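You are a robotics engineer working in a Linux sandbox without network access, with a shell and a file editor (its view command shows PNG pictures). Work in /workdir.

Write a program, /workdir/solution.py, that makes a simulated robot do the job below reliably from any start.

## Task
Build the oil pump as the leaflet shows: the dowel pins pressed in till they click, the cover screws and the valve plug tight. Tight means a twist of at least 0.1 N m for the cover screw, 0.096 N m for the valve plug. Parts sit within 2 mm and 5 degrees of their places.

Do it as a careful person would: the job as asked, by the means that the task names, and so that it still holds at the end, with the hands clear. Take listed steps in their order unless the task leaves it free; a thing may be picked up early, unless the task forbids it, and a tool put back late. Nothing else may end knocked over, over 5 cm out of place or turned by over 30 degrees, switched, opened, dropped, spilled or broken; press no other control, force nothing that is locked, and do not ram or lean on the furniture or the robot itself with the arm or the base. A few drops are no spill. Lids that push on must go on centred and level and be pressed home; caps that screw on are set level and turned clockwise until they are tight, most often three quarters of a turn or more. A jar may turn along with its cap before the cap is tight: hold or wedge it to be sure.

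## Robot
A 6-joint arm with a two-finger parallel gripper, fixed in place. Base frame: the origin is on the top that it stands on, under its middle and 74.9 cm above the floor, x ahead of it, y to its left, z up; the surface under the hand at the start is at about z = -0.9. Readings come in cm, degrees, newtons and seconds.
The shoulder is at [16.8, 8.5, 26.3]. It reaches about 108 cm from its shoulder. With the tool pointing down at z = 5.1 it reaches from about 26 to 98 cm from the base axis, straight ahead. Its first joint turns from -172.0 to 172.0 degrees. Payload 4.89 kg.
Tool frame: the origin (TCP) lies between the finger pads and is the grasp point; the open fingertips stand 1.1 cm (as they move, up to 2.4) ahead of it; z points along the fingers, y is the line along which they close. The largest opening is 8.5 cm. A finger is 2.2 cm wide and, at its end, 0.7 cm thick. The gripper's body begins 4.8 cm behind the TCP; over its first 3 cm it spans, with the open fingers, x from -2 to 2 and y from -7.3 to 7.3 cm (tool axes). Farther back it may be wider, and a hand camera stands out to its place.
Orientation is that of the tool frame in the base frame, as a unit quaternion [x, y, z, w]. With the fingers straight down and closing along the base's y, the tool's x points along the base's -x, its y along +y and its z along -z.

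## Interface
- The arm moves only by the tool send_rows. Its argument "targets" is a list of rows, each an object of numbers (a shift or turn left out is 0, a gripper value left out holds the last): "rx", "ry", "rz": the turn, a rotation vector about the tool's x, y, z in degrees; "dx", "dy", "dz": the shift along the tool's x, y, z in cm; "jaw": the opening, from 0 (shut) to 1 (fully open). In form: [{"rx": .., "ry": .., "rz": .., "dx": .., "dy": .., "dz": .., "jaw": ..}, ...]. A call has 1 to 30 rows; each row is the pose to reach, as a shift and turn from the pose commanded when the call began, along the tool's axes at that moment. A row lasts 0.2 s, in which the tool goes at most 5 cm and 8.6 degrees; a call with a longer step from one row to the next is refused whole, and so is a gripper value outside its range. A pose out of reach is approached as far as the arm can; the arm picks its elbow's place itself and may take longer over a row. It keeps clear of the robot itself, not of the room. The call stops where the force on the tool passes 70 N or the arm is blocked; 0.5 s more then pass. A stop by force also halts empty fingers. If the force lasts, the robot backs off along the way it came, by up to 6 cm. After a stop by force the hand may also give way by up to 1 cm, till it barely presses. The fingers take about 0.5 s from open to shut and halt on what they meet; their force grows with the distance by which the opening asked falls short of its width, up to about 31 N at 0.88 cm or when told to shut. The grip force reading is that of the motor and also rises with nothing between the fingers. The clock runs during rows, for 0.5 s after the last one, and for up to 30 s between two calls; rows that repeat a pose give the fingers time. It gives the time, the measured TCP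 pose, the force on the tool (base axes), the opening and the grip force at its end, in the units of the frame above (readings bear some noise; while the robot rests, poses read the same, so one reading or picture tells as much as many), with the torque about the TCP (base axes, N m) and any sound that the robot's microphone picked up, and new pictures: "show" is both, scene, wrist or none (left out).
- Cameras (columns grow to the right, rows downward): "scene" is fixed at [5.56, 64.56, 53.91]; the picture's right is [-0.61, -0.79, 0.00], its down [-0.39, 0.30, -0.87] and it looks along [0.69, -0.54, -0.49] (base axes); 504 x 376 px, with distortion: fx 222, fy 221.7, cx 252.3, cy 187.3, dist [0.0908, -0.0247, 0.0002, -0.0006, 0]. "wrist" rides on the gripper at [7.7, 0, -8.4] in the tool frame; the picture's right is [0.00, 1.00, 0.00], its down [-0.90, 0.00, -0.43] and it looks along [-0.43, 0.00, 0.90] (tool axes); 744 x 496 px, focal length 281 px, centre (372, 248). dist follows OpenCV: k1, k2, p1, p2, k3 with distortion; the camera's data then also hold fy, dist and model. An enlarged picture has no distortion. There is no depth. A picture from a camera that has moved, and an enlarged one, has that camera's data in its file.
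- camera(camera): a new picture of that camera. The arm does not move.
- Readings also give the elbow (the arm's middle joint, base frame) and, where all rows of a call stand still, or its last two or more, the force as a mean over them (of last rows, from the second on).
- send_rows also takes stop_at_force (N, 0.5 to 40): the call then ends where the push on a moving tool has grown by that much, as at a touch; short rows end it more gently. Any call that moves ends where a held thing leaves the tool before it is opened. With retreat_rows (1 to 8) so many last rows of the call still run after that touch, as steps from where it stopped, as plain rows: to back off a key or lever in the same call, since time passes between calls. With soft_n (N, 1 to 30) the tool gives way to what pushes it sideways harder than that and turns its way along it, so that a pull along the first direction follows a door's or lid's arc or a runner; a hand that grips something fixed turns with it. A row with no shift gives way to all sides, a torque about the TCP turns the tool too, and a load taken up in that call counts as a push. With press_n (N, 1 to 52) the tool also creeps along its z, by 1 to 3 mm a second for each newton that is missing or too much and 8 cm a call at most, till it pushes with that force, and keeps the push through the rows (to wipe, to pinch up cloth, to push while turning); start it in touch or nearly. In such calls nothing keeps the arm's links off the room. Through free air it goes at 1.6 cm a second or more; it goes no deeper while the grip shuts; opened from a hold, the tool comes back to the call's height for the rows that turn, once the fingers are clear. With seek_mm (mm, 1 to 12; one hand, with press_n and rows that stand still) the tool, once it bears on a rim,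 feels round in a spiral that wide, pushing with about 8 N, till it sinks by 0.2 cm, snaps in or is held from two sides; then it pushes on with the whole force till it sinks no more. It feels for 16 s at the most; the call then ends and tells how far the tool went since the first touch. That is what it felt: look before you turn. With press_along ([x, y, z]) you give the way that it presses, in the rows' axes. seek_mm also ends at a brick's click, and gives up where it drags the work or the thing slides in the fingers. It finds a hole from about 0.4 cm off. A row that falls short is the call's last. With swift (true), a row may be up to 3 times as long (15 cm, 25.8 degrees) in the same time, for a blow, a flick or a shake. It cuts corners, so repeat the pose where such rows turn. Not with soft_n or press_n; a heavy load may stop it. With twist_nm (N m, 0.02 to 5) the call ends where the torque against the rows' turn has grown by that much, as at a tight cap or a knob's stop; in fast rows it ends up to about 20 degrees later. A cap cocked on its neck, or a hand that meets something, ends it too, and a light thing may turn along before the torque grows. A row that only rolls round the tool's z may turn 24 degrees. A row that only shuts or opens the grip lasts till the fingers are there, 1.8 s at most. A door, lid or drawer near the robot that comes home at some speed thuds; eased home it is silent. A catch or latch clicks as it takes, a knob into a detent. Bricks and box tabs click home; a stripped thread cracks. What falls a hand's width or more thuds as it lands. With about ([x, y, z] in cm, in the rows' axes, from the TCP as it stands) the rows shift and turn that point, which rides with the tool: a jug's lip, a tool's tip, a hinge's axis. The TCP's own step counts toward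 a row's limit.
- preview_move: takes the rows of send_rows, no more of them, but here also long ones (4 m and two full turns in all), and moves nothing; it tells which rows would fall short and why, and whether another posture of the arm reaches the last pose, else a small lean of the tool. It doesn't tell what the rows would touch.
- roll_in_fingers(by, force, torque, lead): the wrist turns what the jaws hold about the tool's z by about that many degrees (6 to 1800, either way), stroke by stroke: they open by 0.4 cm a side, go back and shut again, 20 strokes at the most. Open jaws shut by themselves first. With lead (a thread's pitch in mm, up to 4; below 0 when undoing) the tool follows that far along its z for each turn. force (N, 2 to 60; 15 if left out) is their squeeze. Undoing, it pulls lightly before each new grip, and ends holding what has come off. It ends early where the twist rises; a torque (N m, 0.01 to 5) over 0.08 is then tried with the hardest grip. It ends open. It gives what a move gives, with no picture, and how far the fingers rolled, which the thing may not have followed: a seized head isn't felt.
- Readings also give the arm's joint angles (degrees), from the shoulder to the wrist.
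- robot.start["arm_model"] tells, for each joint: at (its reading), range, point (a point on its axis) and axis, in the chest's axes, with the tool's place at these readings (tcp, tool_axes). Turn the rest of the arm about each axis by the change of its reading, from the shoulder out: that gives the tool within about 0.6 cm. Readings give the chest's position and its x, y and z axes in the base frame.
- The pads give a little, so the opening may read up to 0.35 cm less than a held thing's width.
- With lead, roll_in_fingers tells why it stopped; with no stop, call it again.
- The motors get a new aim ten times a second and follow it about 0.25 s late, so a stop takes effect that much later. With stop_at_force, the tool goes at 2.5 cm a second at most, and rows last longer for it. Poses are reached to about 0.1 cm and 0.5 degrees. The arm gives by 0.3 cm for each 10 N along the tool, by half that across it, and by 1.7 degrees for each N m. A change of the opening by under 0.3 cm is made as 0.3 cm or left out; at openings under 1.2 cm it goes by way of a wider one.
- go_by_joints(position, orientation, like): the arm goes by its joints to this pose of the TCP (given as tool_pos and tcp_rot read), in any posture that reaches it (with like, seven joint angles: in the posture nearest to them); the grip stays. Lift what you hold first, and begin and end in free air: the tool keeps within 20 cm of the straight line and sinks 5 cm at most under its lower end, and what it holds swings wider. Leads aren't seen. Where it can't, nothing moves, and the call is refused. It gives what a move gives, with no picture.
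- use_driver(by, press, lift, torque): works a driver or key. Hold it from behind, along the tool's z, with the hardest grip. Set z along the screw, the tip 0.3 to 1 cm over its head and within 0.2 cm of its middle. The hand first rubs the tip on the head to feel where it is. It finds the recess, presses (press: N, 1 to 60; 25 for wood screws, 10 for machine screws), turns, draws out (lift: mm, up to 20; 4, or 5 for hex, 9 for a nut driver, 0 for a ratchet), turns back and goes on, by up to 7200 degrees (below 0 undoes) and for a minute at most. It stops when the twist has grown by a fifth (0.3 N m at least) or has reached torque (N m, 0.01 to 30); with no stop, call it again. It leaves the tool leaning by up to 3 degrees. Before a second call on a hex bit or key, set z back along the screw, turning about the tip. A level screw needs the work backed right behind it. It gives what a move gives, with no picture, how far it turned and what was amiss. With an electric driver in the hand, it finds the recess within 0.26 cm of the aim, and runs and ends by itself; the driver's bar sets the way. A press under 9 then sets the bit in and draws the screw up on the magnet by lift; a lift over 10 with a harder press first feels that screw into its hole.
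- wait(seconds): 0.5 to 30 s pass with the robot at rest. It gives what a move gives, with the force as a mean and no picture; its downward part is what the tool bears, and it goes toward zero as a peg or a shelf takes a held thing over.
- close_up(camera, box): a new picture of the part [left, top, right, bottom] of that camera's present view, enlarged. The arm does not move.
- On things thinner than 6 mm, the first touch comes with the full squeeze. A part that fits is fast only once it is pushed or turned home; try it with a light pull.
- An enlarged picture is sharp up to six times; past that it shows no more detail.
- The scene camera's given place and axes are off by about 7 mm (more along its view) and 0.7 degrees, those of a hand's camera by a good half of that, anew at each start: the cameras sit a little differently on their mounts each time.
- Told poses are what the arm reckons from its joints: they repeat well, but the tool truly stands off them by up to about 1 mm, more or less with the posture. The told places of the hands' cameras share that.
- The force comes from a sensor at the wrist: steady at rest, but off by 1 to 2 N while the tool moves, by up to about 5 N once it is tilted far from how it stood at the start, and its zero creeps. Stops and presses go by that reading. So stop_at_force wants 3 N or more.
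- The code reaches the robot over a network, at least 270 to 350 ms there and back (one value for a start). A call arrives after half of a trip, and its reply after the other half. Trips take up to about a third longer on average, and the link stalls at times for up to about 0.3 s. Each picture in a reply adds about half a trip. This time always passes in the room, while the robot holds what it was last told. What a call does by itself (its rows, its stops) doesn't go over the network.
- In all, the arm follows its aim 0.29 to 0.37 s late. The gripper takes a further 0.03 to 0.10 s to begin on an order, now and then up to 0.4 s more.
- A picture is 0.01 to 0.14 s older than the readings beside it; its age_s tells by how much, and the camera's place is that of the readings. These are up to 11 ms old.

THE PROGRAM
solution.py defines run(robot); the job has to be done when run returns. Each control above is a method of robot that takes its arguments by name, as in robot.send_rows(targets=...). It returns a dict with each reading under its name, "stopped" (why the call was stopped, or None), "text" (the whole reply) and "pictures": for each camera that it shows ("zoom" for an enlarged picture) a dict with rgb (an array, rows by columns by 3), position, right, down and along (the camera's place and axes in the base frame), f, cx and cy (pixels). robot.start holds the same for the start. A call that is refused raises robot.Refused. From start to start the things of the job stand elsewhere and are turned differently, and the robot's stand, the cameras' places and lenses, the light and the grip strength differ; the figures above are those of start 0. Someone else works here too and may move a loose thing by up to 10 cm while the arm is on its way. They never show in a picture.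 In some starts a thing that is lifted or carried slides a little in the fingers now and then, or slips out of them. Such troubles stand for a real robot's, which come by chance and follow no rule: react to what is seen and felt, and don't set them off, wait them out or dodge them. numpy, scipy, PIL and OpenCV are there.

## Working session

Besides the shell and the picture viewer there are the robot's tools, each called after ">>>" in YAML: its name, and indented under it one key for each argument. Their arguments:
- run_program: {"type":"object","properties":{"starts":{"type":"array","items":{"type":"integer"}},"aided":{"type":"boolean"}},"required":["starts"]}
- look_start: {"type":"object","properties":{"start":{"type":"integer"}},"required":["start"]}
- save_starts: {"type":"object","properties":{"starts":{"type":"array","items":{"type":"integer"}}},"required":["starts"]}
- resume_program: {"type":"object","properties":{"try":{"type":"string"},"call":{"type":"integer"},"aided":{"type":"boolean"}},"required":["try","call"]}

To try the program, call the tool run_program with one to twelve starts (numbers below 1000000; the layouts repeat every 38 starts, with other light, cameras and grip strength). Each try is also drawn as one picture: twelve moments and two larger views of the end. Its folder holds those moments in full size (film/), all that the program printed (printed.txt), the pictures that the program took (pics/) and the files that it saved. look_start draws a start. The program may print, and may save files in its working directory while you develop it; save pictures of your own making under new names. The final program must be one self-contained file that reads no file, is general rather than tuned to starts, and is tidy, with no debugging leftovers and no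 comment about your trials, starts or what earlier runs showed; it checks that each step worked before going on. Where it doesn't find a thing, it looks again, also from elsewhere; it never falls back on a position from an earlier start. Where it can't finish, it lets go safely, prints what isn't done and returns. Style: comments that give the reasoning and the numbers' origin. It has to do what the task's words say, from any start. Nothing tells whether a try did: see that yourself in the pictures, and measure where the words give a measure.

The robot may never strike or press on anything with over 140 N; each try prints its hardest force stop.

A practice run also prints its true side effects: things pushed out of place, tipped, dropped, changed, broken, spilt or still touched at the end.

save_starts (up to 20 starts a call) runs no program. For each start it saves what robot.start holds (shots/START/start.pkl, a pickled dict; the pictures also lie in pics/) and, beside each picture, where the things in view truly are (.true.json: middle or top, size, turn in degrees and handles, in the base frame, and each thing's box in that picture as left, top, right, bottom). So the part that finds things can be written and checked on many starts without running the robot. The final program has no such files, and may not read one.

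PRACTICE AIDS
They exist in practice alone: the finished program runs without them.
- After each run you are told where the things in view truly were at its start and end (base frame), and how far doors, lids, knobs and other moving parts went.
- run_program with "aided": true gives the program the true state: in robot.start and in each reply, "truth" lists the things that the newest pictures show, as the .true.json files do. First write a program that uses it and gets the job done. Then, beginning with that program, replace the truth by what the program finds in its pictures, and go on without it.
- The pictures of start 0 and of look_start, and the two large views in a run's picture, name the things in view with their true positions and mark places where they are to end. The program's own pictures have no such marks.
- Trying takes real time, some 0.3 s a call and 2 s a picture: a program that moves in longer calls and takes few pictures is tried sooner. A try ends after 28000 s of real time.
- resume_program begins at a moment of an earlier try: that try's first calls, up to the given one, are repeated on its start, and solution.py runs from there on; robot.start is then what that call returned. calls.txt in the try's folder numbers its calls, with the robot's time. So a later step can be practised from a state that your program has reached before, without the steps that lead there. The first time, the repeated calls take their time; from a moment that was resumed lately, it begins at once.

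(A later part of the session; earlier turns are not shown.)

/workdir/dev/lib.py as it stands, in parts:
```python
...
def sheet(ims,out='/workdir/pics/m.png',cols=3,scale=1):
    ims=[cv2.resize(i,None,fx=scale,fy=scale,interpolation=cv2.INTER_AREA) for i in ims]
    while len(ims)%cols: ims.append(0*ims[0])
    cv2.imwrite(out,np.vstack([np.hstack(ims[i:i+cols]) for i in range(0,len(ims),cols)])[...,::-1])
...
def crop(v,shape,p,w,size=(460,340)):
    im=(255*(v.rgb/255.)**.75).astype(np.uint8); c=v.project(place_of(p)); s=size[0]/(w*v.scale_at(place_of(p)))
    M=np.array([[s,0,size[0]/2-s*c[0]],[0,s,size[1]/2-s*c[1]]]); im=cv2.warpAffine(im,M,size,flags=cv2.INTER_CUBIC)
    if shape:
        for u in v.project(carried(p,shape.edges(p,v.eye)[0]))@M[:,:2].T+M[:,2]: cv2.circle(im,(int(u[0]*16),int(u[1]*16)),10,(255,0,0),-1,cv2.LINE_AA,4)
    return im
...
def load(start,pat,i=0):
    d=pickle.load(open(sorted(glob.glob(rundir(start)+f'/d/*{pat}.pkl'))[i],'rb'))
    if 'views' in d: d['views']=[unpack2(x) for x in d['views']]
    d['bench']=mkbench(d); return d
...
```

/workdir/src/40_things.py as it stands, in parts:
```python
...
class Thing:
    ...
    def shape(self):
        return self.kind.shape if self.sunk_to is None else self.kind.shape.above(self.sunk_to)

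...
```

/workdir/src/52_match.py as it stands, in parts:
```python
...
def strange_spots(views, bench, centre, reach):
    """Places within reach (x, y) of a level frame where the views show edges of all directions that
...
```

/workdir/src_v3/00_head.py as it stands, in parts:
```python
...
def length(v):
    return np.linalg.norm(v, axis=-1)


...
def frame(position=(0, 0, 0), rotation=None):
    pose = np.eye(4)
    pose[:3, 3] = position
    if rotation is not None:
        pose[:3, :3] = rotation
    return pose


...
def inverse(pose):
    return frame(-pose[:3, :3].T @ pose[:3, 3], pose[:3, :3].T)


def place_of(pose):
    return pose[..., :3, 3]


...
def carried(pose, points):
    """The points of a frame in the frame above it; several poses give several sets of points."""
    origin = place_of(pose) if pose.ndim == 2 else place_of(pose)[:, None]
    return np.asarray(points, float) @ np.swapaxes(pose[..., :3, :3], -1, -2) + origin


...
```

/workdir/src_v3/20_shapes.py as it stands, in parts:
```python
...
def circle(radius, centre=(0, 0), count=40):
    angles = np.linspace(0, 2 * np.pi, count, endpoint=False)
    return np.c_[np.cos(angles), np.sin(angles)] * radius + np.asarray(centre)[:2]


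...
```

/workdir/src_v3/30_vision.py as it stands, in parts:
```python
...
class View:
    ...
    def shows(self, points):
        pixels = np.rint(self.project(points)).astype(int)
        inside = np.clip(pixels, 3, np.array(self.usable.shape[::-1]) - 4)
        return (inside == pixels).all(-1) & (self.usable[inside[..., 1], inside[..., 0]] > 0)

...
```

```bash
cd /workdir && cat exp/dbg.py exp/dbg2.py dev/lib.py dev/sum.sh; cat dev/v2.py; ls runs/042_start426/d | head -80; cat runs/042_start426/log.txt | cut -c1-200 | head -80
```

```text
import pickle,time,os
np.set_printoptions(precision=2,suppress=True,linewidth=170,legacy='1.25')
LOG=open('log.txt','a'); G={}
def log(*a):
    arm=G.get('arm'); print(f"[{G.get('n',0)} {arm.reply['time'] if arm else 0:.0f}]",*a,file=LOG,flush=True)
def rel(p):
    try: q=inverse(G['bench'].pump)@p
    except Exception: q=p
    return f"{place_of(q)} t{angle_between(axis_of(q),UP):.1f} h{heading(axis_of(q)):.0f} y{heading(q[:3,0]):.1f}"
def pack(v): return dict(rgb=cv2.imencode('.jpg',np.uint8(v.rgb.clip(0,255)),[1,96,cv2.IMWRITE_JPEG_SAMPLING_FACTOR,cv2.IMWRITE_JPEG_SAMPLING_FACTOR_444])[1],told=v.told,focal=v.focal,centre=v.centre,usable=cv2.imencode('.png',v.usable)[1],mount=np.linalg.inv(v.told)@v.pose)
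def state():
    b=G['bench']; return dict(things=[(t.kind.name,t.pose,t.fitted) for t in b.things],floor=b.floor,unseen=b.unseen,mount=G['rover'].mount,tint=G['scout'].bench_tint,n=G.get('n',0))
def dump(name,**d):
    os.makedirs('d',exist_ok=True)
    pickle.dump(state()|{k:([pack(x) for x in v] if isinstance(v,list) and v and isinstance(v[0],View) else v) for k,v in d.items()},open(f"d/{G.get('n',0):04d}_{name}.pkl",'wb'))
def wrapm(cls,name):
    def deco(f):
        old=getattr(cls,name); setattr(cls,name,lambda s,*a,**k:f(old,s,*a,**k))
    return deco
class Counted:
    def __init__(s,r): s.r=r; s.start=r.start; s.Refused=r.Refused
    def __getattr__(s,n):
        def f(**k):
            G['n']=G.get('n',0)+1; return getattr(s.r,n)(**k)
        return f
@wrapm(Arm,'__init__')
def _(old,s,robot): old(s,Counted(robot)); G['arm']=s
@wrapm(Scout,'__init__')
def _(old,s,rover): old(s,rover); G.update(scout=s,rover=rover,bench=rover.bench)
@wrapm(Scout,'calibrate')
def _(old,s):
    p=s.bench.pump; old(s); log('calibrated',place_of(s.bench.pump),'first',rel(p),place_of(s.rover.mount),turn_vector(s.rover.mount),np.array([agreement(PUMP_FACE,[v],s.bench.pump) for v in G['views']]))
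@wrapm(Rover,'views_of')
def _(old,s,*a,**k): G['views']=old(s,*a,**k); return G['views']
@wrapm(Scout,'sort_out')
def _(old,s,views,centre,reach):
    log('sort_out',reach,[k.name for k in s.missing()]); dump('sort',views=views,centre=centre,reach=reach); old(s,views,centre,reach); log('  still missing',[k.name for k in s.missing()]); dump('sorted')
@wrapm(Scout,'recognise')
def _(old,s,*a,**k): r=old(s,*a,**k); G.setdefault('rec',[]).append(r); return r
@wrapm(Scout,'examine')
def _(old,s,spot,size):
    G['rec']=[]; st=state(); r=old(s,spot,size); dump('examine',views=G['views'],spot=spot,before=st)
    log(' examine',carried(inverse(s.bench.pump),spot).round(1),[(round(m,2),k.name) for m,k,p in G['rec']],rel(r.pose) if r else 'NOTHING'); return r
def _pm(s,**k):
    G['n']=G.get('n',0)+1
    try: r=s.r.preview_move(**k)
    except s.Refused as e: log('   preview refused',str(e)[:150]); raise
    if 'would fall short' in r['text']:
        t=k['targets'][-1]; T=G['arm'].aim@frame([t[c] for c in('dx','dy','dz')],turn([t[c] for c in('rx','ry','rz')])[:3,:3])
        log('   preview',len(k['targets']),joints_for(G['arm'].aim).round(0),joints_for(T).round(0),r['text'][:230].replace('\n',' '))
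    return r
Counted.preview_move=_pm
@wrapm(Arm,'follow')
def _(old,s,poses,*a,**k):
    r=old(s,poses,*a,**k)
    if r=='out of reach': log('   SHORT',joints_for(poses[-1]).round(0),apart(s.pose,poses[-1]),s.reply['text'][:250].replace('\n',' '))
    return r

def rd(): r=G['arm'].reply; return f"F{r['ft_force']} Tz{r['wrist_torque'][2]} o{r['opening']} {r.get('heard') or ''}"
@wrapm(Builder,'persist')
def _(old,s,name,step):
    def st():
        log('STEP',name)
        if s.bench.things: dump('step',step=name)
        try: return step()
        except (Setback,s.arm.robot.Refused) as e: log('SETBACK',str(e)[:110]); raise
    return old(s,name,st)
@wrapm(Scout,'locate')
def _(old,s,th):
    p=th.pose; G['rec']=[]; st=state(); r=old(s,th); dump('locate',views=G['views'],kind=th.kind.name,prior=p,pose=th.pose)
    log(' locate',th.kind.name,r,f'{agreement(th.shape,G["views"],th.pose):.2f}',rel(th.pose),f'moved {apart(p,th.pose):.2f}'); return r
@wrapm(Handler,'grasp')
def _(old,s,T,h):
    g=inverse(h.inner)
    log(f' grasp w{h.width} open{h.opening:.1f} lean{angle_between(axis_of(g),-UP):.0f} tilt{angle_between(axis_of(T),-UP):.0f} cam{T[2,0]:.1f} tipmid',carried(g,(0,0,fingertip(h.width))))
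    return old(s,T,h)
@wrapm(Handler,'draw_out')
def _(old,s,th,P):
    log(' stroke',rel(P[0]),place_of(P[-1]-P[0])@G['bench'].pump[:3,:3]); old(s,th,P)
@wrapm(Handler,'make_room')
def _(old,s,th): log(' stroke none: make_room'); old(s,th)
@wrapm(Handler,'offset_of')
def _(old,s,sh,p,view=None):
    v=view or s.rover.close_view(place_of(p),3*sh.size+2); r=old(s,sh,p,v)
    if not view: dump('hover',views=[v],prior=p)
    log('   mark' if view else '   hover',r,f'{agreement(sh,[v],refine(sh,[v],p,SHIFT_FREEDOM,stiffness=40)):.2f}'); return r
_inf=in_fingers
def in_fingers(kind,v,tool,i0):
    dump('hand',views=[v],kind=kind.name,tool=tool,inner=i0); m,p=_inf(kind,v,tool,i0); q=inverse(tool)@p
    log('   in hand',place_of(q-i0),turn_vector(q@inverse(i0)).round(0),f'{m:.2f}',G['arm'].opening); return m,p
@wrapm(Handler,'line_up')
def _(old,s,seat): G['goal']=old(s,seat); return G['goal']
@wrapm(Handler,'press_on')
def _(old,s,th,f): log(' press_on',th.kind.name,f); old(s,th,f)
@wrapm(Handler,'insert')
def _(old,s,seat):
    G['ins']=1
    try: return old(s,seat)
    finally: G['ins']=0
@wrapm(Arm,'feel')
def _(old,s,pose,force,step=.15):
    r=old(s,pose,force,step)
    if r or (G.get('ins') and step<1): log('   feel',r,place_of(s.pose)-place_of(G['goal'] if G.get('ins') and step<1 else pose),rd())
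    return r
@wrapm(Arm,'note')
def _(old,s,r):
    old(s,r)
    if 'arm' in G and (r.get('heard') or 'turned' in r or length(np.array(r['ft_force']))>15 or (r.get('stopped') and 'asked' not in r['stopped'])): log('   !',r.get('turned'),str(r['stopped'])[:90],[l for l in r['text'].split('\n') if 'turned' in r and not l.startswith(('time','tool_','tcp_','ft_','wrist_','opening','finger_','joint','elbow','chest'))],rel(s.pose),rd())
@wrapm(Arm,'roll')
def _(old,s,a,*b,**k):
    r=old(s,a,*b,**k)
    if a>0: log('   roll',a,(r or '')[:40],rel(s.pose)[:20],rd())
    return r
@wrapm(Handler,'lay_down')
def _(old,s): th=s.rover.hold.thing; old(s); log(' laid',rel(th.pose))
_sf=seated_fit
def seated_fit(kind,shape,views,pose):
    m,p=_sf(kind,shape,views,pose); dump('seat',views=views,kind=kind.name,prior=pose,pose=p,lowest=shape._lowest); log(' seated',kind.name,f'{m:.2f}',rel(p)); return m,p
@wrapm(Builder,'steps')
def _(old,s):
    S=old(s)
    if os.path.exists('/workdir/resume.txt') and s.arm.reply['time']>1:
        a=open('/workdir/resume.txt').read().split('\n'); d=pickle.load(open(a[0].strip(),'rb')); K={k.name:k for k in list(globals().values()) if isinstance(k,Kind)}
        for n,p,f in d['things']: s.bench.add(K[n],p).fitted=f
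        s.bench.floor=d['floor']; s.bench.unseen=d['unseen']; s.rover.mount=d['mount']; s.scout.bench_tint=d['tint']; s.scout.driver_yaw=heading(s.bench.pose_of(DRIVER)[:3,0]); G['n']=d['n']
        S=S[[n for n,_ in S].index(d['step']):]
        if a[1:] and a[1].strip(): env=globals()|dict(S=S,s=s); exec('\n'.join(a[1:]),env); S=env['S']
    return S
@wrapm(Rover,'__init__')
def _(old,s,arm,bench):
    if 'wrist' not in arm.robot.start.get('pictures',{}): arm.robot.start=dict(arm.robot.start,pictures=arm.robot.r.camera(camera='wrist')['pictures'])
    old(s,arm,bench)
_run=run
def run(robot):
    if 'tool_pos' not in robot.start: robot.start.update(robot.wait(seconds=.5))
    try: _run(robot)
    except Exception:
        import traceback; log('CRASH',traceback.format_exc()[-900:])
    import resource; log('END cpu',round(time.process_time()),'MB',resource.getrusage(0).ru_maxrss//1000)
import pickle,time,sys,glob,json,os
for f in sorted(glob.glob('/workdir/src/*.py')): exec(compile(open(f).read(),f,'exec'))
np.set_printoptions(precision=2,suppress=True,linewidth=170)
def draw(view,shape,pose,im=None,col=(255,0,0),r=14):
    im=(255*(view.rgb/255.)**.75).astype(np.uint8) if im is None else im
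    for u in view.project(carried(pose,shape.edges(pose,view.eye)[0])):
        if abs(u).max()<4000: cv2.circle(im,(int(u[0]*16),int(u[1]*16)),r,col,-1,cv2.LINE_AA,4)
    return im
def sheet(ims,out='/workdir/pics/m.png',cols=3,scale=1):
    ims=[cv2.resize(i,None,fx=scale,fy=scale,interpolation=cv2.INTER_AREA) for i in ims]
    while len(ims)%cols: ims.append(0*ims[0])
    cv2.imwrite(out,np.vstack([np.hstack(ims[i:i+cols]) for i in range(0,len(ims),cols)])[...,::-1])
def unpack(d,mount):
    T=d['told']; v=View(dict(rgb=d['rgb'],position=T[:3,3],right=T[:3,0],down=T[:3,1],along=T[:3,2],f=d['focal'],cx=d['centre'][0]+.5,cy=d['centre'][1]+.5),mount); v.usable=d['usable']; return v
def survey_data(start):
    d=pickle.load(open(sorted(glob.glob(f'/workdir/runs/*_start{start}/survey.pkl'))[-1],'rb'))
    for k in('wide','front','sharp'): d[k]=[unpack(x,d['mount']) for x in d[k]]
    return d
def rundir(start): return sorted(glob.glob(f'/workdir/runs/*_start{start}'))[-1] if not isinstance(start,str) else '/workdir/runs/'+start
def pic(f):
    p=json.load(open(f[:-4]+'.json')); p['rgb']=cv2.imread(f)[...,::-1]; return p
def pics(start,kind='zoom'): return sorted(glob.glob(rundir(start)+f'/pics/*_{kind}.png'),key=lambda f:int(os.path.basename(f).split('_')[0]))
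def crop(v,shape,p,w,size=(460,340)):
    im=(255*(v.rgb/255.)**.75).astype(np.uint8); c=v.project(place_of(p)); s=size[0]/(w*v.scale_at(place_of(p)))
    M=np.array([[s,0,size[0]/2-s*c[0]],[0,s,size[1]/2-s*c[1]]]); im=cv2.warpAffine(im,M,size,flags=cv2.INTER_CUBIC)
    if shape:
        for u in v.project(carried(p,shape.edges(p,v.eye)[0]))@M[:,:2].T+M[:,2]: cv2.circle(im,(int(u[0]*16),int(u[1]*16)),10,(255,0,0),-1,cv2.LINE_AA,4)
    return im
KINDS={k.name:k for k in list(globals().values()) if isinstance(k,Kind)}
def unpack2(d):
    return unpack(d|dict(rgb=cv2.imdecode(d['rgb'],1),usable=cv2.imdecode(d['usable'],0)),d['mount'])
def mkbench(d):
    b=Bench(); b.floor=d['floor']; b.unseen=d['unseen']
    for n,p,f in d['things']: b.add(KINDS[n],p).fitted=f
    return b
def load(start,pat,i=0):
    d=pickle.load(open(sorted(glob.glob(rundir(start)+f'/d/*{pat}.pkl'))[i],'rb'))
    if 'views' in d: d['views']=[unpack2(x) for x in d['views']]
    d['bench']=mkbench(d); return d
def hand_case(run,n):
    d=load(run,f'{int(n):04d}_hand'); v=d['views'][0]
    d['opening']=float([l for l in open(rundir(run)+'/log.txt') if l.startswith(f'[{int(n)} ') and 'in hand' in l][0].split()[-1])
    v.usable[:]=1
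    for o,a,b in hand_parts(d['opening'])[:-2]: v.paint(v.usable,carried(d['tool'],prism(o,(a-.05,b+.05))),0)
    return d
# compact digest of run logs
for d in "$@"; do echo "== $d"; grep -E "SETBACK|CRASH|Error|END|NOTHING|stroke|laid|press_on|False 0|still missing \['|thud|crack" $d/log.txt | cut -c1-150; done
exec(open('/workdir/dev/lib.py').read())
ims=[]
for run,pat in [a.split(':') for a in sys.argv[1:]]:
    d=load(run,pat)
    for v in d['views']: ims.append(cv2.resize((255*(v.rgb/255.)**.75).astype(np.uint8),(496,330),interpolation=cv2.INTER_AREA))
sheet(ims)
0091_sort.pkl
0100_examine.pkl
0109_examine.pkl
0118_examine.pkl
0127_examine.pkl
0136_examine.pkl
0145_examine.pkl
0154_examine.pkl
0163_examine.pkl
0172_examine.pkl
0181_examine.pkl
0190_examine.pkl
0199_examine.pkl
0208_examine.pkl
0217_examine.pkl
0226_examine.pkl
0235_examine.pkl
0235_sorted.pkl
0235_step.pkl
0244_locate.pkl
0250_hover.pkl
0257_hand.pkl
0270_seat.pkl
0270_step.pkl
0279_locate.pkl
0285_hover.pkl
0292_hand.pkl
0306_seat.pkl
0306_step.pkl
0315_locate.pkl
0321_hover.pkl
0328_hand.pkl
0341_seat.pkl
0345_hover.pkl
0366_seat.pkl
0366_step.pkl
0375_locate.pkl
0382_hover.pkl
0386_hand.pkl
0402_locate.pkl
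0408_hover.pkl
0415_hand.pkl
0428_seat.pkl
0432_hover.pkl
0452_seat.pkl
0452_step.pkl
0461_locate.pkl
0468_hover.pkl
0475_hand.pkl
0488_seat.pkl
0488_step.pkl
0497_locate.pkl
0503_hover.pkl
0510_hand.pkl
0523_seat.pkl
0523_step.pkl
0532_locate.pkl
0538_hover.pkl
0542_step.pkl
0552_locate.pkl
0558_hover.pkl
0566_hand.pkl
0571_hand.pkl
0584_seat.pkl
0584_step.pkl
0593_locate.pkl
0599_hover.pkl
0606_hand.pkl
0619_seat.pkl
0619_step.pkl
0628_locate.pkl
0634_hover.pkl
0641_hand.pkl
0648_hand.pkl
0655_hand.pkl
0660_hand.pkl
0667_hand.pkl
0672_hand.pkl
0679_hand.pkl
0686_hand.pkl
[0 0] STEP finding the things
[43 68] calibrated [ 60.37 -13.23   5.94] first [ 0.56  0.09 -0.42] t0.0 h0 y-0.1 [-0.16 -0.07 -0.1 ] [-0.3   0.13 -0.14] [0.7  0.68 0.78 0.73 0.7  0.77 0.73]
[91 106] sort_out (55, 36) ['outer rotor', 'inner rotor', 'dowel pin', 'cover', 'cover screw', 'relief plunger', 'relief spring', 'valve plug']
[100 149]  examine [  0.6 -10.4  -5. ] [(0.75, 'relief spring')] [  0.51 -10.42  -5.02] t1.0 h2 y-136.1
[109 162]  examine [ 2.6  9.1 -5.6] [(0.81, 'dowel pin')] [ 2.59  9.08 -5.62] t89.9 h-96 y-97.9
[118 174]  examine [-24.8  -1.5  -2. ] [(0.76, 'outer rotor')] [-24.91  -1.45  -1.98] t0.2 h169 y-102.8
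[127 186]  examine [ 22.2 -21.6  -5. ] [(0.72, 'valve plug')] [ 22.08 -21.69  -4.97] t0.1 h-59 y-81.2
[136 198]  examine [-5.7 15.  -6. ] [(0.71, 'cover')] [-5.67 14.96 -5.97] t0.1 h-161 y-170.3
[145 210]  examine [  4.7 -13.4  -5.7] [(0.69, 'dowel pin')] [  4.61 -13.5   -5.65] t89.6 h-111 y-114.9
[154 220]  examine [ 16.8 -12.6  -3.1] [(0.65, 'inner rotor')] [ 16.65 -12.64  -3.1 ] t0.2 h126 y-134.7
[163 231]  examine [ 10.4 -21.4  -5.6] [(0.64, 'cover screw')] [ 10.23 -21.46  -5.63] t80.3 h-175 y-176.1
[172 242]  examine [ 0.3 -0.  -0.6] [(0.0, 'cover screw'), (0.0, 'cover screw')] NOTHING
[181 254]  examine [ 7.7 -3.6 -4.8] [(0.0, 'cover screw'), (0.0, 'cover screw')] NOTHING
[190 265]  examine [13.1 -1.3 -5.7] [(0.63, 'cover screw')] [13.04 -1.37 -5.68] t80.7 h63 y63.9
[199 276]  examine [ -4.6 -10.4  -5.5] [(0.69, 'cover screw')] [ -4.89 -10.3   -5.64] t80.4 h80 y73.6
[208 287]  examine [ 5.6  1.2 -2.2] [(0.0, 'relief plunger'), (0.0, 'relief plunger')] NOTHING
[217 298]  examine [ 6.7  6.7 -5.8] [(0.0, 'relief plunger'), (0.0, 'relief plunger')] NOTHING
[226 309]  examine [27.8  1.5 -3.7] [(0.0, 'relief plunger'), (0.2, 'relief plunger')] NOTHING
[235 319]  examine [32.5 -3.5 -3.7] [(0.0, 'relief plunger'), (0.24, 'relief plunger')] NOTHING
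[235 319]   still missing ['relief plunger']
[235 319] STEP the outer rotor
[244 331]  locate outer rotor True 0.83 [-24.9   -1.43  -1.99] t0.1 h-142 y-174.8 moved 0.03
[246 331]  grasp w5.0 open6.5 lean0 tilt0 cam-0.0 tipmid [0.   0.   0.21]
[250 339]    hover [ 0.03 -0.03  0.01] 0.85
[257 355]    in hand [ 0.04  0.03 -0.  ] [ 0.  0. -0.] 0.78 5.0
[257 355]    mark [ 0.02  0.05 -0.08] 0.51
[259 361]    feel False [-0.01 -0.01  0.09] F[-0.5, 0.0, -1.7] Tz0.0 o5.0 
[270 374]  seated outer rotor 0.85 [-0.03  0.02 -1.27] t0.3 h-53 y0.7
[270 374] STEP the inner rotor
[279 384]  locate inner rotor True 0.72 [ 16.66 -12.64  -3.08] t0.2 h-174 y-134.4 moved 0.02
[281 384]  grasp w1.2 open2.7 lean0 tilt0 cam-0.0 tipmid [0.   0.   1.38]
[285 395]    hover [-0.02 -0.04 -0.07] 0.70
[292 410]    in hand [0.08 0.03 0.05] [ 0. -0. -0.] 0.71 1.2
[292 410]    mark [ 0.03  0.03 -0.05] 0.70
[295 421]    feel False [-0.03 -0.01 -0.09] F[-0.2, 0.1, 0.0] Tz0.0 o1.2 
[306 434]  seated inner rotor 0.79 [ 0.28  0.04 -1.25] t0.4 h-4 y0.6
[306 434] STEP dowel pin 1
[315 444]  locate dowel pin True 0.84 [  4.62 -13.47  -5.61] t89.8 h-111 y-120.2 moved 0.05
[317 444]  grasp w0.77 open2.3 lean30 tilt60 cam0.9 tipmid [-0.66  0.   -0.11]
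[321 454]    hover [-0.01  0.01 -0.02] 0.90
[328 468]    in hand [-0.04  0.05  0.05] [ 1. -0. -0.] 0.84 0.8
[328 468]    mark [ 0.05  0.06 -0.05] 0.56
[330 473]    feel True [0.05 0.01 0.16] F[-0.9, 0.9, -0.6] Tz-0.01 o0.8 
[341 487]  seated dowel pin 0.80 [3.32 1.49 0.73] t3.2 h140 y0.1
[345 493]    hover [ 0.02 -0.03 -0.01] 0.85
[354 507]    ! None None [] [3.23 1.49 2.56] t179.9 h-166 y164.3 F[-0.2, 0.1, 9.2] Tz0.0 o0.76 snap
[366 522]  seated dowel pin 0.80 [3.24 1.49 0.07] t2.0 h38 y-0.0
[366 522] STEP dowel pin 2
[375 531]  locate dowel pin True 0.82 [ 2.6   9.08 -5.65] t90.1 h-95 y85.8 moved 0.04
[377 531]  grasp w0.77 open2.3 lean90 tilt0 cam-0.0 tipmid [ 0.29  0.   -1.07]
[382 546]    hover [ 0.03 -0.01  0.02] 0.87
[386 552]    in hand [-0.    0.08  0.02] [ 0.  1. -1.] 0.84 0.8
[390 567]    feel True [ 0.06 -0.01  0.49] F[-0.3, 0.3, 0.3] Tz0.01 o0.8 
[392 570]  laid [ 33.86 -22.07  -5.64] t90.2 h-90 y46.6
[402 582]  locate dowel pin True 0.87 [ 34.24 -22.08  -5.63] t90.0 h-91 y-1.3 moved 0.38
[404 582]  grasp w0.77 open2.3 lean30 tilt60 cam0.9 tipmid [-0.66  0.   -0.11]
[408 595]    hover [-0.04 -0.02  0.01] 0.90
[415 608]    in hand [-0.08  0.06  0.05] [ 1. -0. -0.] 0.79 0.8
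[415 608]    mark [ 0.03  0.12 -0.09] 0.60
[417 613]    feel True [-0.01 -0.01  0.09] F[0.2, 1.9, -0.9] Tz-0.05 o0.8 
[428 626]  seated dowel pin 0.75 [-3.27  1.51  0.6 ] t2.4 h-169 y0.0
[432 632]    hover [-0.01 -0.03  0.01] 0.90
[440 645]    ! None None [] [-3.35  1.51  2.77] t179.9 h-76 y163.8 F[-0.2, 0.2, 9.2] Tz0.0 o0.76 snap
[452 660]  seated dowel pin 0.79 [-3.28  1.47  0.08] t3.1 h107 y0.0
[452 660] STEP the cover
[461 670]  locate cover True 0.72 [-5.68 14.95 -5.96] t0.2 h-49 y-170.3 moved 0.01
[463 670]  grasp w2.8 open4.3 lean0 tilt0 cam0.0 tipmid [0.   0.   0.86]
[468 689]    hover [-0.   -0.04 -0.03] 0.74
[475 704]    in hand [-0.01  0.03  0.01] [ 0. -0.  0.] 0.73 2.81
[475 704]    mark [0. 0. 0.] 0.21
[477 711]    feel False [ 0.03  0.04 -0.01] F[-0.5, 0.3, 3.1] Tz0.0 o2.81 
[488 724]  seated cover 0.75 [0.25 0.03 0.05] t0.4 h-63 y0.0
[488 724] STEP setting cover screw 1
[497 734]  locate cover screw True 0.62 [ -4.88 -10.27  -5.68] t80.3 h79 y74.0 moved 0.05
[499 734]  grasp w1.06 open2.6 lean75 tilt5 cam-0.1 tipmid [ 0.42 -0.    1.25]
[503 742]    hover [-0.04 -0.    0.03] 0.76
[510 756]    in hand [-0.05 -0.02 -0.03] [ 0. -0.  1.] 0.81 1.04
[510 756]    mark [0.01 0.04 0.04] 0.31
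[512 762]    feel True [ 0.02  0.02 -0.1 ] F[0.4, 1.4, 2.5] Tz0.15 o1.04 
[523 775]  seated cover screw 0.78 [0.04 3.8  0.6 ] t1.2 h-97 y-136.1
```

```bash
cd /workdir && ls runs/042_start426/d | grep sort; grep -n -A200 "STEP the relief plunger" runs/042_start426/log.txt | grep -v preview | cut -c1-170 | head -70
cat > dev/q1.py <<'E'
exec(open('/workdir/dev/lib.py').read())
run=sys.argv[1]; at=np.array(eval(sys.argv[2])); ims=[]
for pat in sys.argv[3:]:
    d=load(run,pat); b=d['bench']; p=frame(carried(b.pump,at))
    sp=strange_spots(d['views'],b,d['centre'],d['reach'])
    print(pat,len(sp),[(i,carried(inverse(b.pump),s).round(1).tolist()) for i,s in enumerate(sp) if length((s-place_of(p))[:2])<4])
    for v in d['views']:
        if v.shows(place_of(p)[None])[0]: ims.append(crop(v,None,p,12,(300,240)))
sheet(ims,cols=5)
E
python3 dev/q1.py 042_start426 "(4.58,-3.53,-4.2)" 0091_sort 0778_sort 0844_sort
```

```text
0091_sort.pkl
0235_sorted.pkl
0778_sort.pkl
0796_sorted.pkl
0844_sort.pkl
0898_sorted.pkl
0913_sort.pkl
0913_sorted.pkl
0928_sort.pkl
0937_sorted.pkl
0986_sort.pkl
0995_sorted.pkl
1108_sort.pkl
1117_sorted.pkl
149:[763 1757] STEP the relief plunger
150-[778 1777] sort_out (16, 16) ['relief plunger']
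151-[787 1787]  examine [ 7.6 -3.5 -4.6] [(0.0, 'relief plunger'), (0.0, 'relief plunger')] NOTHING
152-[796 1798]  examine [ 9.6 13.1 -1.2] [(0.0, 'relief plunger'), (0.0, 'relief plunger')] NOTHING
153-[796 1798]   still missing ['relief plunger']
154-[844 1835] sort_out (55, 36) ['relief plunger']
155-[853 1851]  examine [32.5 -3.5 -3.7] [(0.08, 'relief plunger'), (0.21, 'relief plunger')] NOTHING
156-[862 1863]  examine [ 6.8 -3.5 -4.6] [(0.0, 'relief plunger'), (0.38, 'relief plunger')] NOTHING
157-[871 1874]  examine [ 21.5 -20.2  -5.4] [(0.0, 'relief plunger'), (0.0, 'relief plunger')] NOTHING
158-[880 1887]  examine [12.2  7.  -5.4] [(0.0, 'relief plunger'), (0.0, 'relief plunger')] NOTHING
159-[889 1898]  examine [10.8 14.5 -1.2] [(0.0, 'relief plunger'), (0.0, 'relief plunger')] NOTHING
160-[898 1910]  examine [27.5  1.5 -3.7] [(0.2, 'relief plunger'), (0.16, 'relief plunger')] NOTHING
161-[898 1910]   still missing ['relief plunger']
162-[913 1930] sort_out (16, 16) ['relief plunger']
163-[913 1930]   still missing ['relief plunger']
164-[928 1950] sort_out (16, 16) ['relief plunger']
165-[937 1962]  examine [ 5.1  0.8 -1.6] [(0.24, 'relief plunger'), (0.25, 'relief plunger')] NOTHING
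166-[937 1962]   still missing ['relief plunger']
167-[986 2010] sort_out (77.0, 50.4) ['relief plunger']
168-[995 2025]  examine [ 4.7 -3.6 -4.2] [(0.83, 'relief plunger')] [ 4.58 -3.53 -4.23] t0.3 h-103 y-136.1
169-[995 2025]   still missing []
170-[1004 2035]  locate relief plunger True 0.88 [ 4.58 -3.52 -4.22] t0.4 h-133 y-136.1 moved 0.01
171-[1006 2035]  grasp w1.4 open2.3 lean15 tilt15 cam0.3 tipmid [0.39 0.67 0.19]
172-[1010 2046]    hover [-0.03  0.01 -0.01] 0.61
173-[1017 2056]    in hand [-0.02  0.06  0.01] [0. 0. 0.] 0.81 1.4
174-[1017 2056]    mark [-0.01  0.05 -0.04] 0.88
175-[1019 2062]    feel False [-0.   -0.01  0.1 ] F[-0.8, 0.2, 0.0] Tz-0.02 o1.4 
176-[1030 2072]  seated relief plunger 0.85 [ 8.04 -0.01 -3.18] t1.2 h-25 y0.0
177-[1030 2072] STEP the relief spring
178-[1039 2083]  locate relief spring True 0.73 [  0.48 -10.4   -5.  ] t0.6 h-176 y-136.1 moved 0.03
179-[1041 2083]  grasp w1.18 open2.7 lean0 tilt1 cam-0.0 tipmid [ 0.   -0.    0.16]
180-[1046 2099]    hover [ 0.01 -0.01 -0.01] 0.81
181-[1053 2110]    in hand [ 0.08  0.03 -0.1 ] [-0. -0. -0.] 0.78 1.2
182-[1053 2110]    mark [ 0.03  0.02 -0.04] 0.86
183-[1055 2116]    feel False [-0.01 -0.    0.17] F[-0.4, 0.1, -0.5] Tz-0.04 o1.2 
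184-[1066 2128]  seated relief spring 0.75 [ 8.18 -0.09 -1.27] t2.5 h-100 y-0.0
185-[1066 2128] STEP the valve plug
186-[1075 2139]  locate valve plug True 0.80 [ 22.06 -21.69  -4.94] t0.2 h-152 y-140.5 moved 0.04
187-[1077 2139]  grasp w1.9 open3.4 lean0 tilt0 cam-0.0 tipmid [ 0.   -0.    0.25]
188-[1082 2153]    hover [0. 0. 0.] 0.14
189-[1082 2153] SETBACK the valve plug is no longer seen in its place
190-[1083 2156] STEP the valve plug
191-[1093 2169]  locate valve plug False 0.11 [ 22.06 -21.69  -4.94] t0.2 h-152 y-140.5 moved 0.00
192-[1108 2191] sort_out (16, 16) ['valve plug']
193-[1117 2202]  examine [ 14.4 -25.2  -5. ] [(0.72, 'valve plug')] [ 14.39 -25.18  -4.96] t0.6 h-36 y-90.3
194-[1117 2202]   still missing []
195-[1126 2213]  locate valve plug True 0.73 [ 14.38 -25.21  -4.97] t0.1 h-104 y-90.4 moved 0.03
196-[1128 2213]  grasp w1.9 open3.4 lean0 tilt0 cam-0.0 tipmid [0.   0.   0.25]
197-[1132 2224]    hover [0.02 0.01 0.  ] 0.85
198-[1139 2237]    in hand [ 0.02  0.03 -0.01] [ 1.  0. -1.] 0.83 1.88
199-[1139 2237]    mark [ 0.03  0.06 -0.03] 0.77
200-[1141 2242]    feel True [0.01 0.02 0.02] F[-0.1, 0.3, -0.1] Tz-0.03 o1.88 
201-[1152 2255]  seated valve plug 0.80 [ 8.08 -0.06  1.51] t0.2 h45 y59.8
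202-[1156 2263]    hover [-0.05  0.01 -0.03] 0.90
203-[1159 2274]    roll 120  [ 8.08 -0.06  3.97]  F[-0.7, 0.0, -0.3] Tz-0.03 o1.88 
204-[1163 2286]    roll 120  [ 8.06 -0.05  3.96]  F[3.0, -0.8, -0.7] Tz-0.02 o1.88 
205-[1167 2298]    roll 120  [ 8.06 -0.05  3.92]  F[3.7, -0.4, -0.7] Tz-0.02 o1.88 
206-[1171 2312]    roll 120  [ 8.07 -0.05  3.86]  F[-0.2, 0.3, -0.6] Tz-0.03 o1.88 
207-[1175 2324]    roll 120  [ 8.07 -0.05  3.82]  F[3.5, -0.8, -0.9] Tz-0.01 o1.88 
208-[1179 2337]    roll 120  [ 8.1  -0.04  3.78]  F[3.6, -0.3, -1.1] Tz-0.01 o1.88 
209-[1183 2349]    roll 120  [ 8.11 -0.05  3.74]  F[3.9, -0.6, -0.8] Tz-0.02 o1.88 
210-[1187 2361]    roll 120  [ 8.08 -0.05  3.69]  F[-0.2, 0.3, -0.3] Tz-0.02 o1.88 
211-[1191 2372]    roll 120 stopped in row 22: the torque grew by th [ 8.09 -0.07  3.68]  F[0.6, 0.2, 0.1] Tz-0.15 o1.88 
212-[1192 2374]    roll 2.5  [ 8.09 -0.07  3.68]  F[-0.4, 0.2, -0.8] Tz0.08 o1.88 
213-[1193 2375]    roll 2.5  [ 8.09 -0.07  3.68]  F[-0.3, 0.0, -0.3] Tz0.09 o1.88 
214-[1194 2377]    roll 2.5  [ 8.09 -0.07  3.67]  F[-0.3, -0.1, -0.5] Tz0.12 o1.88 
215-[1195 2379]    roll 2.5  [ 8.09 -0.07  3.67]  F[-0.7, 0.0, -0.6] Tz0.12 o1.88 
216-[1196 2380]    roll 2.5  [ 8.09 -0.07  3.67]  F[-0.5, 0.2, -0.9] Tz0.14 o1.88 
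217-[1197 2382]    roll 2.5  [ 8.09 -0.07  3.67]  F[-0.4, -0.2, -0.6] Tz0.12 o1.88 
218-[1198 2383]    roll 2.5  [ 8.09 -0.07  3.67]  F[-0.4, 0.0, -0.4] Tz0.18 o1.93 
0091_sort 35 [(4, [6.8, -3.5, -4.6]), (20, [6.2, 0.0, -1.6]), (34, [2.3, -0.5, 0.6])]
0778_sort 2 [(0, [7.6, -3.5, -4.6])]
0844_sort 16 [(0, [6.8, -3.5, -4.6])]
```

View /workdir/pics/m.png

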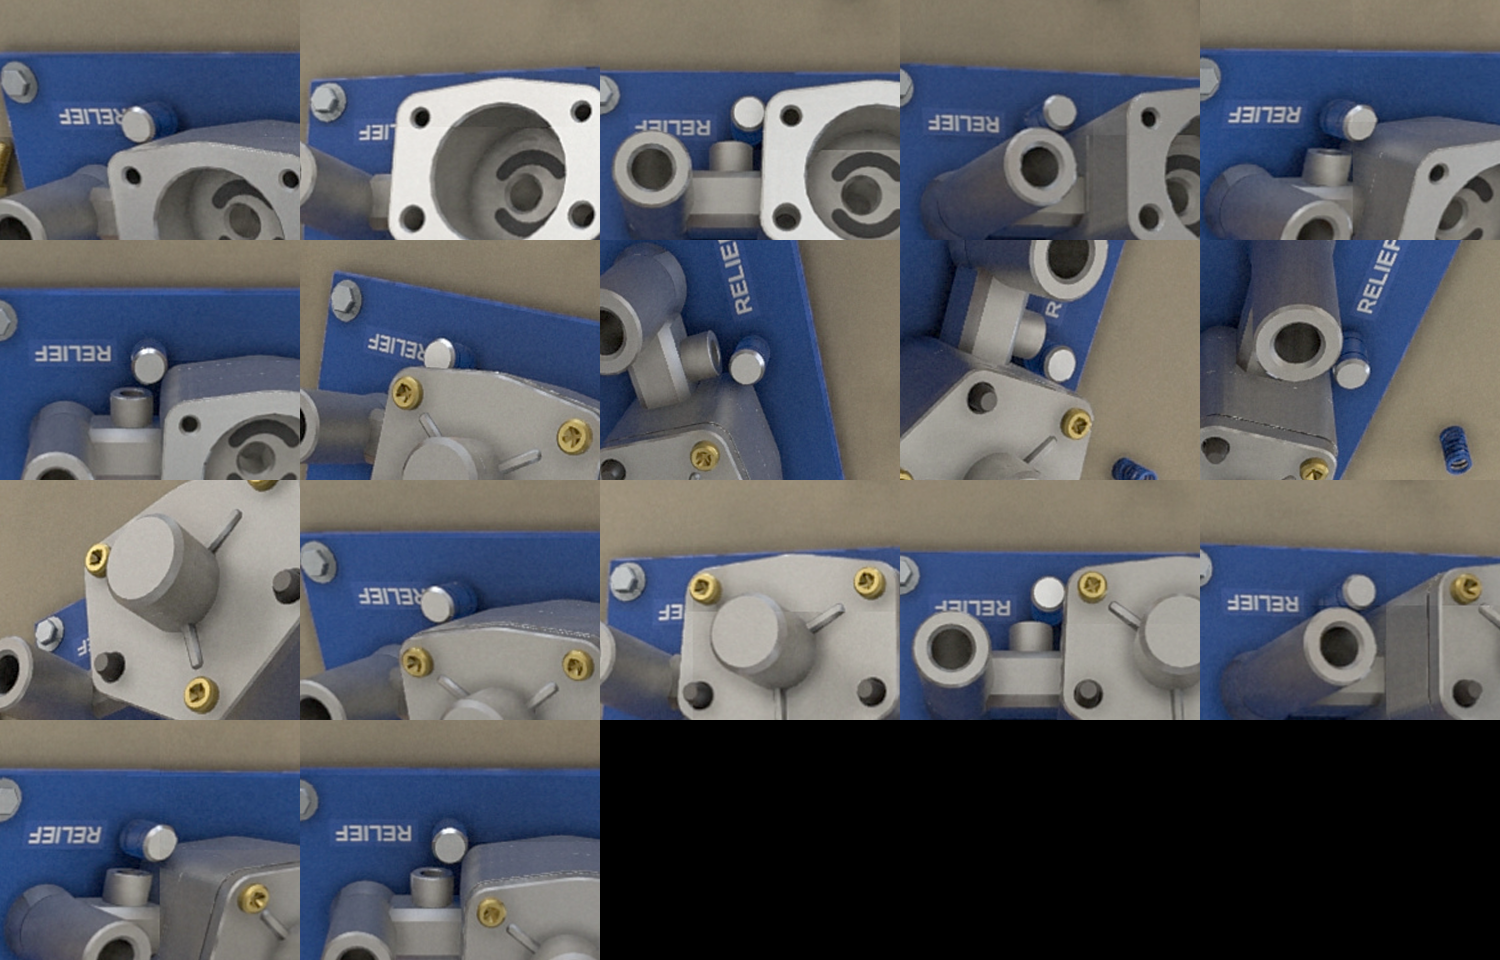

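```bash
cd /workdir && cat > dev/q2.py <<'E'
exec(open('/workdir/dev/lib.py').read())
_p=peaks
def peaks(v,s,l):
    global S; S=v; return _p(v,s,l)
ims=[]
for a in sys.argv[1:]:
    run,pat=a.split(':')
    d=load(run,pat); b=d['bench']
    sp=strange_spots(d['views'],b,d['centre'],d['reach'])
    im=cv2.applyColorMap(np.uint8((S/.3).clip(0,1)*255),cv2.COLORMAP_JET)[...,::-1].copy()
    im=cv2.resize(im,None,fx=3,fy=3,interpolation=cv2.INTER_NEAREST)
    for r,c in _p(S,13,.05): cv2.circle(im,(3*int(c)+1,3*int(r)+1),3,(255,255,255),-1)
    o=np.zeros((870,1330,3),np.uint8); im=im[:870,:1330]; o[:im.shape[0],:im.shape[1]]=im; ims.append(o)
sheet(ims,cols=1)
E
python3 dev/q2.py 042_start426:0091_sort
```

```text
(no output)
```

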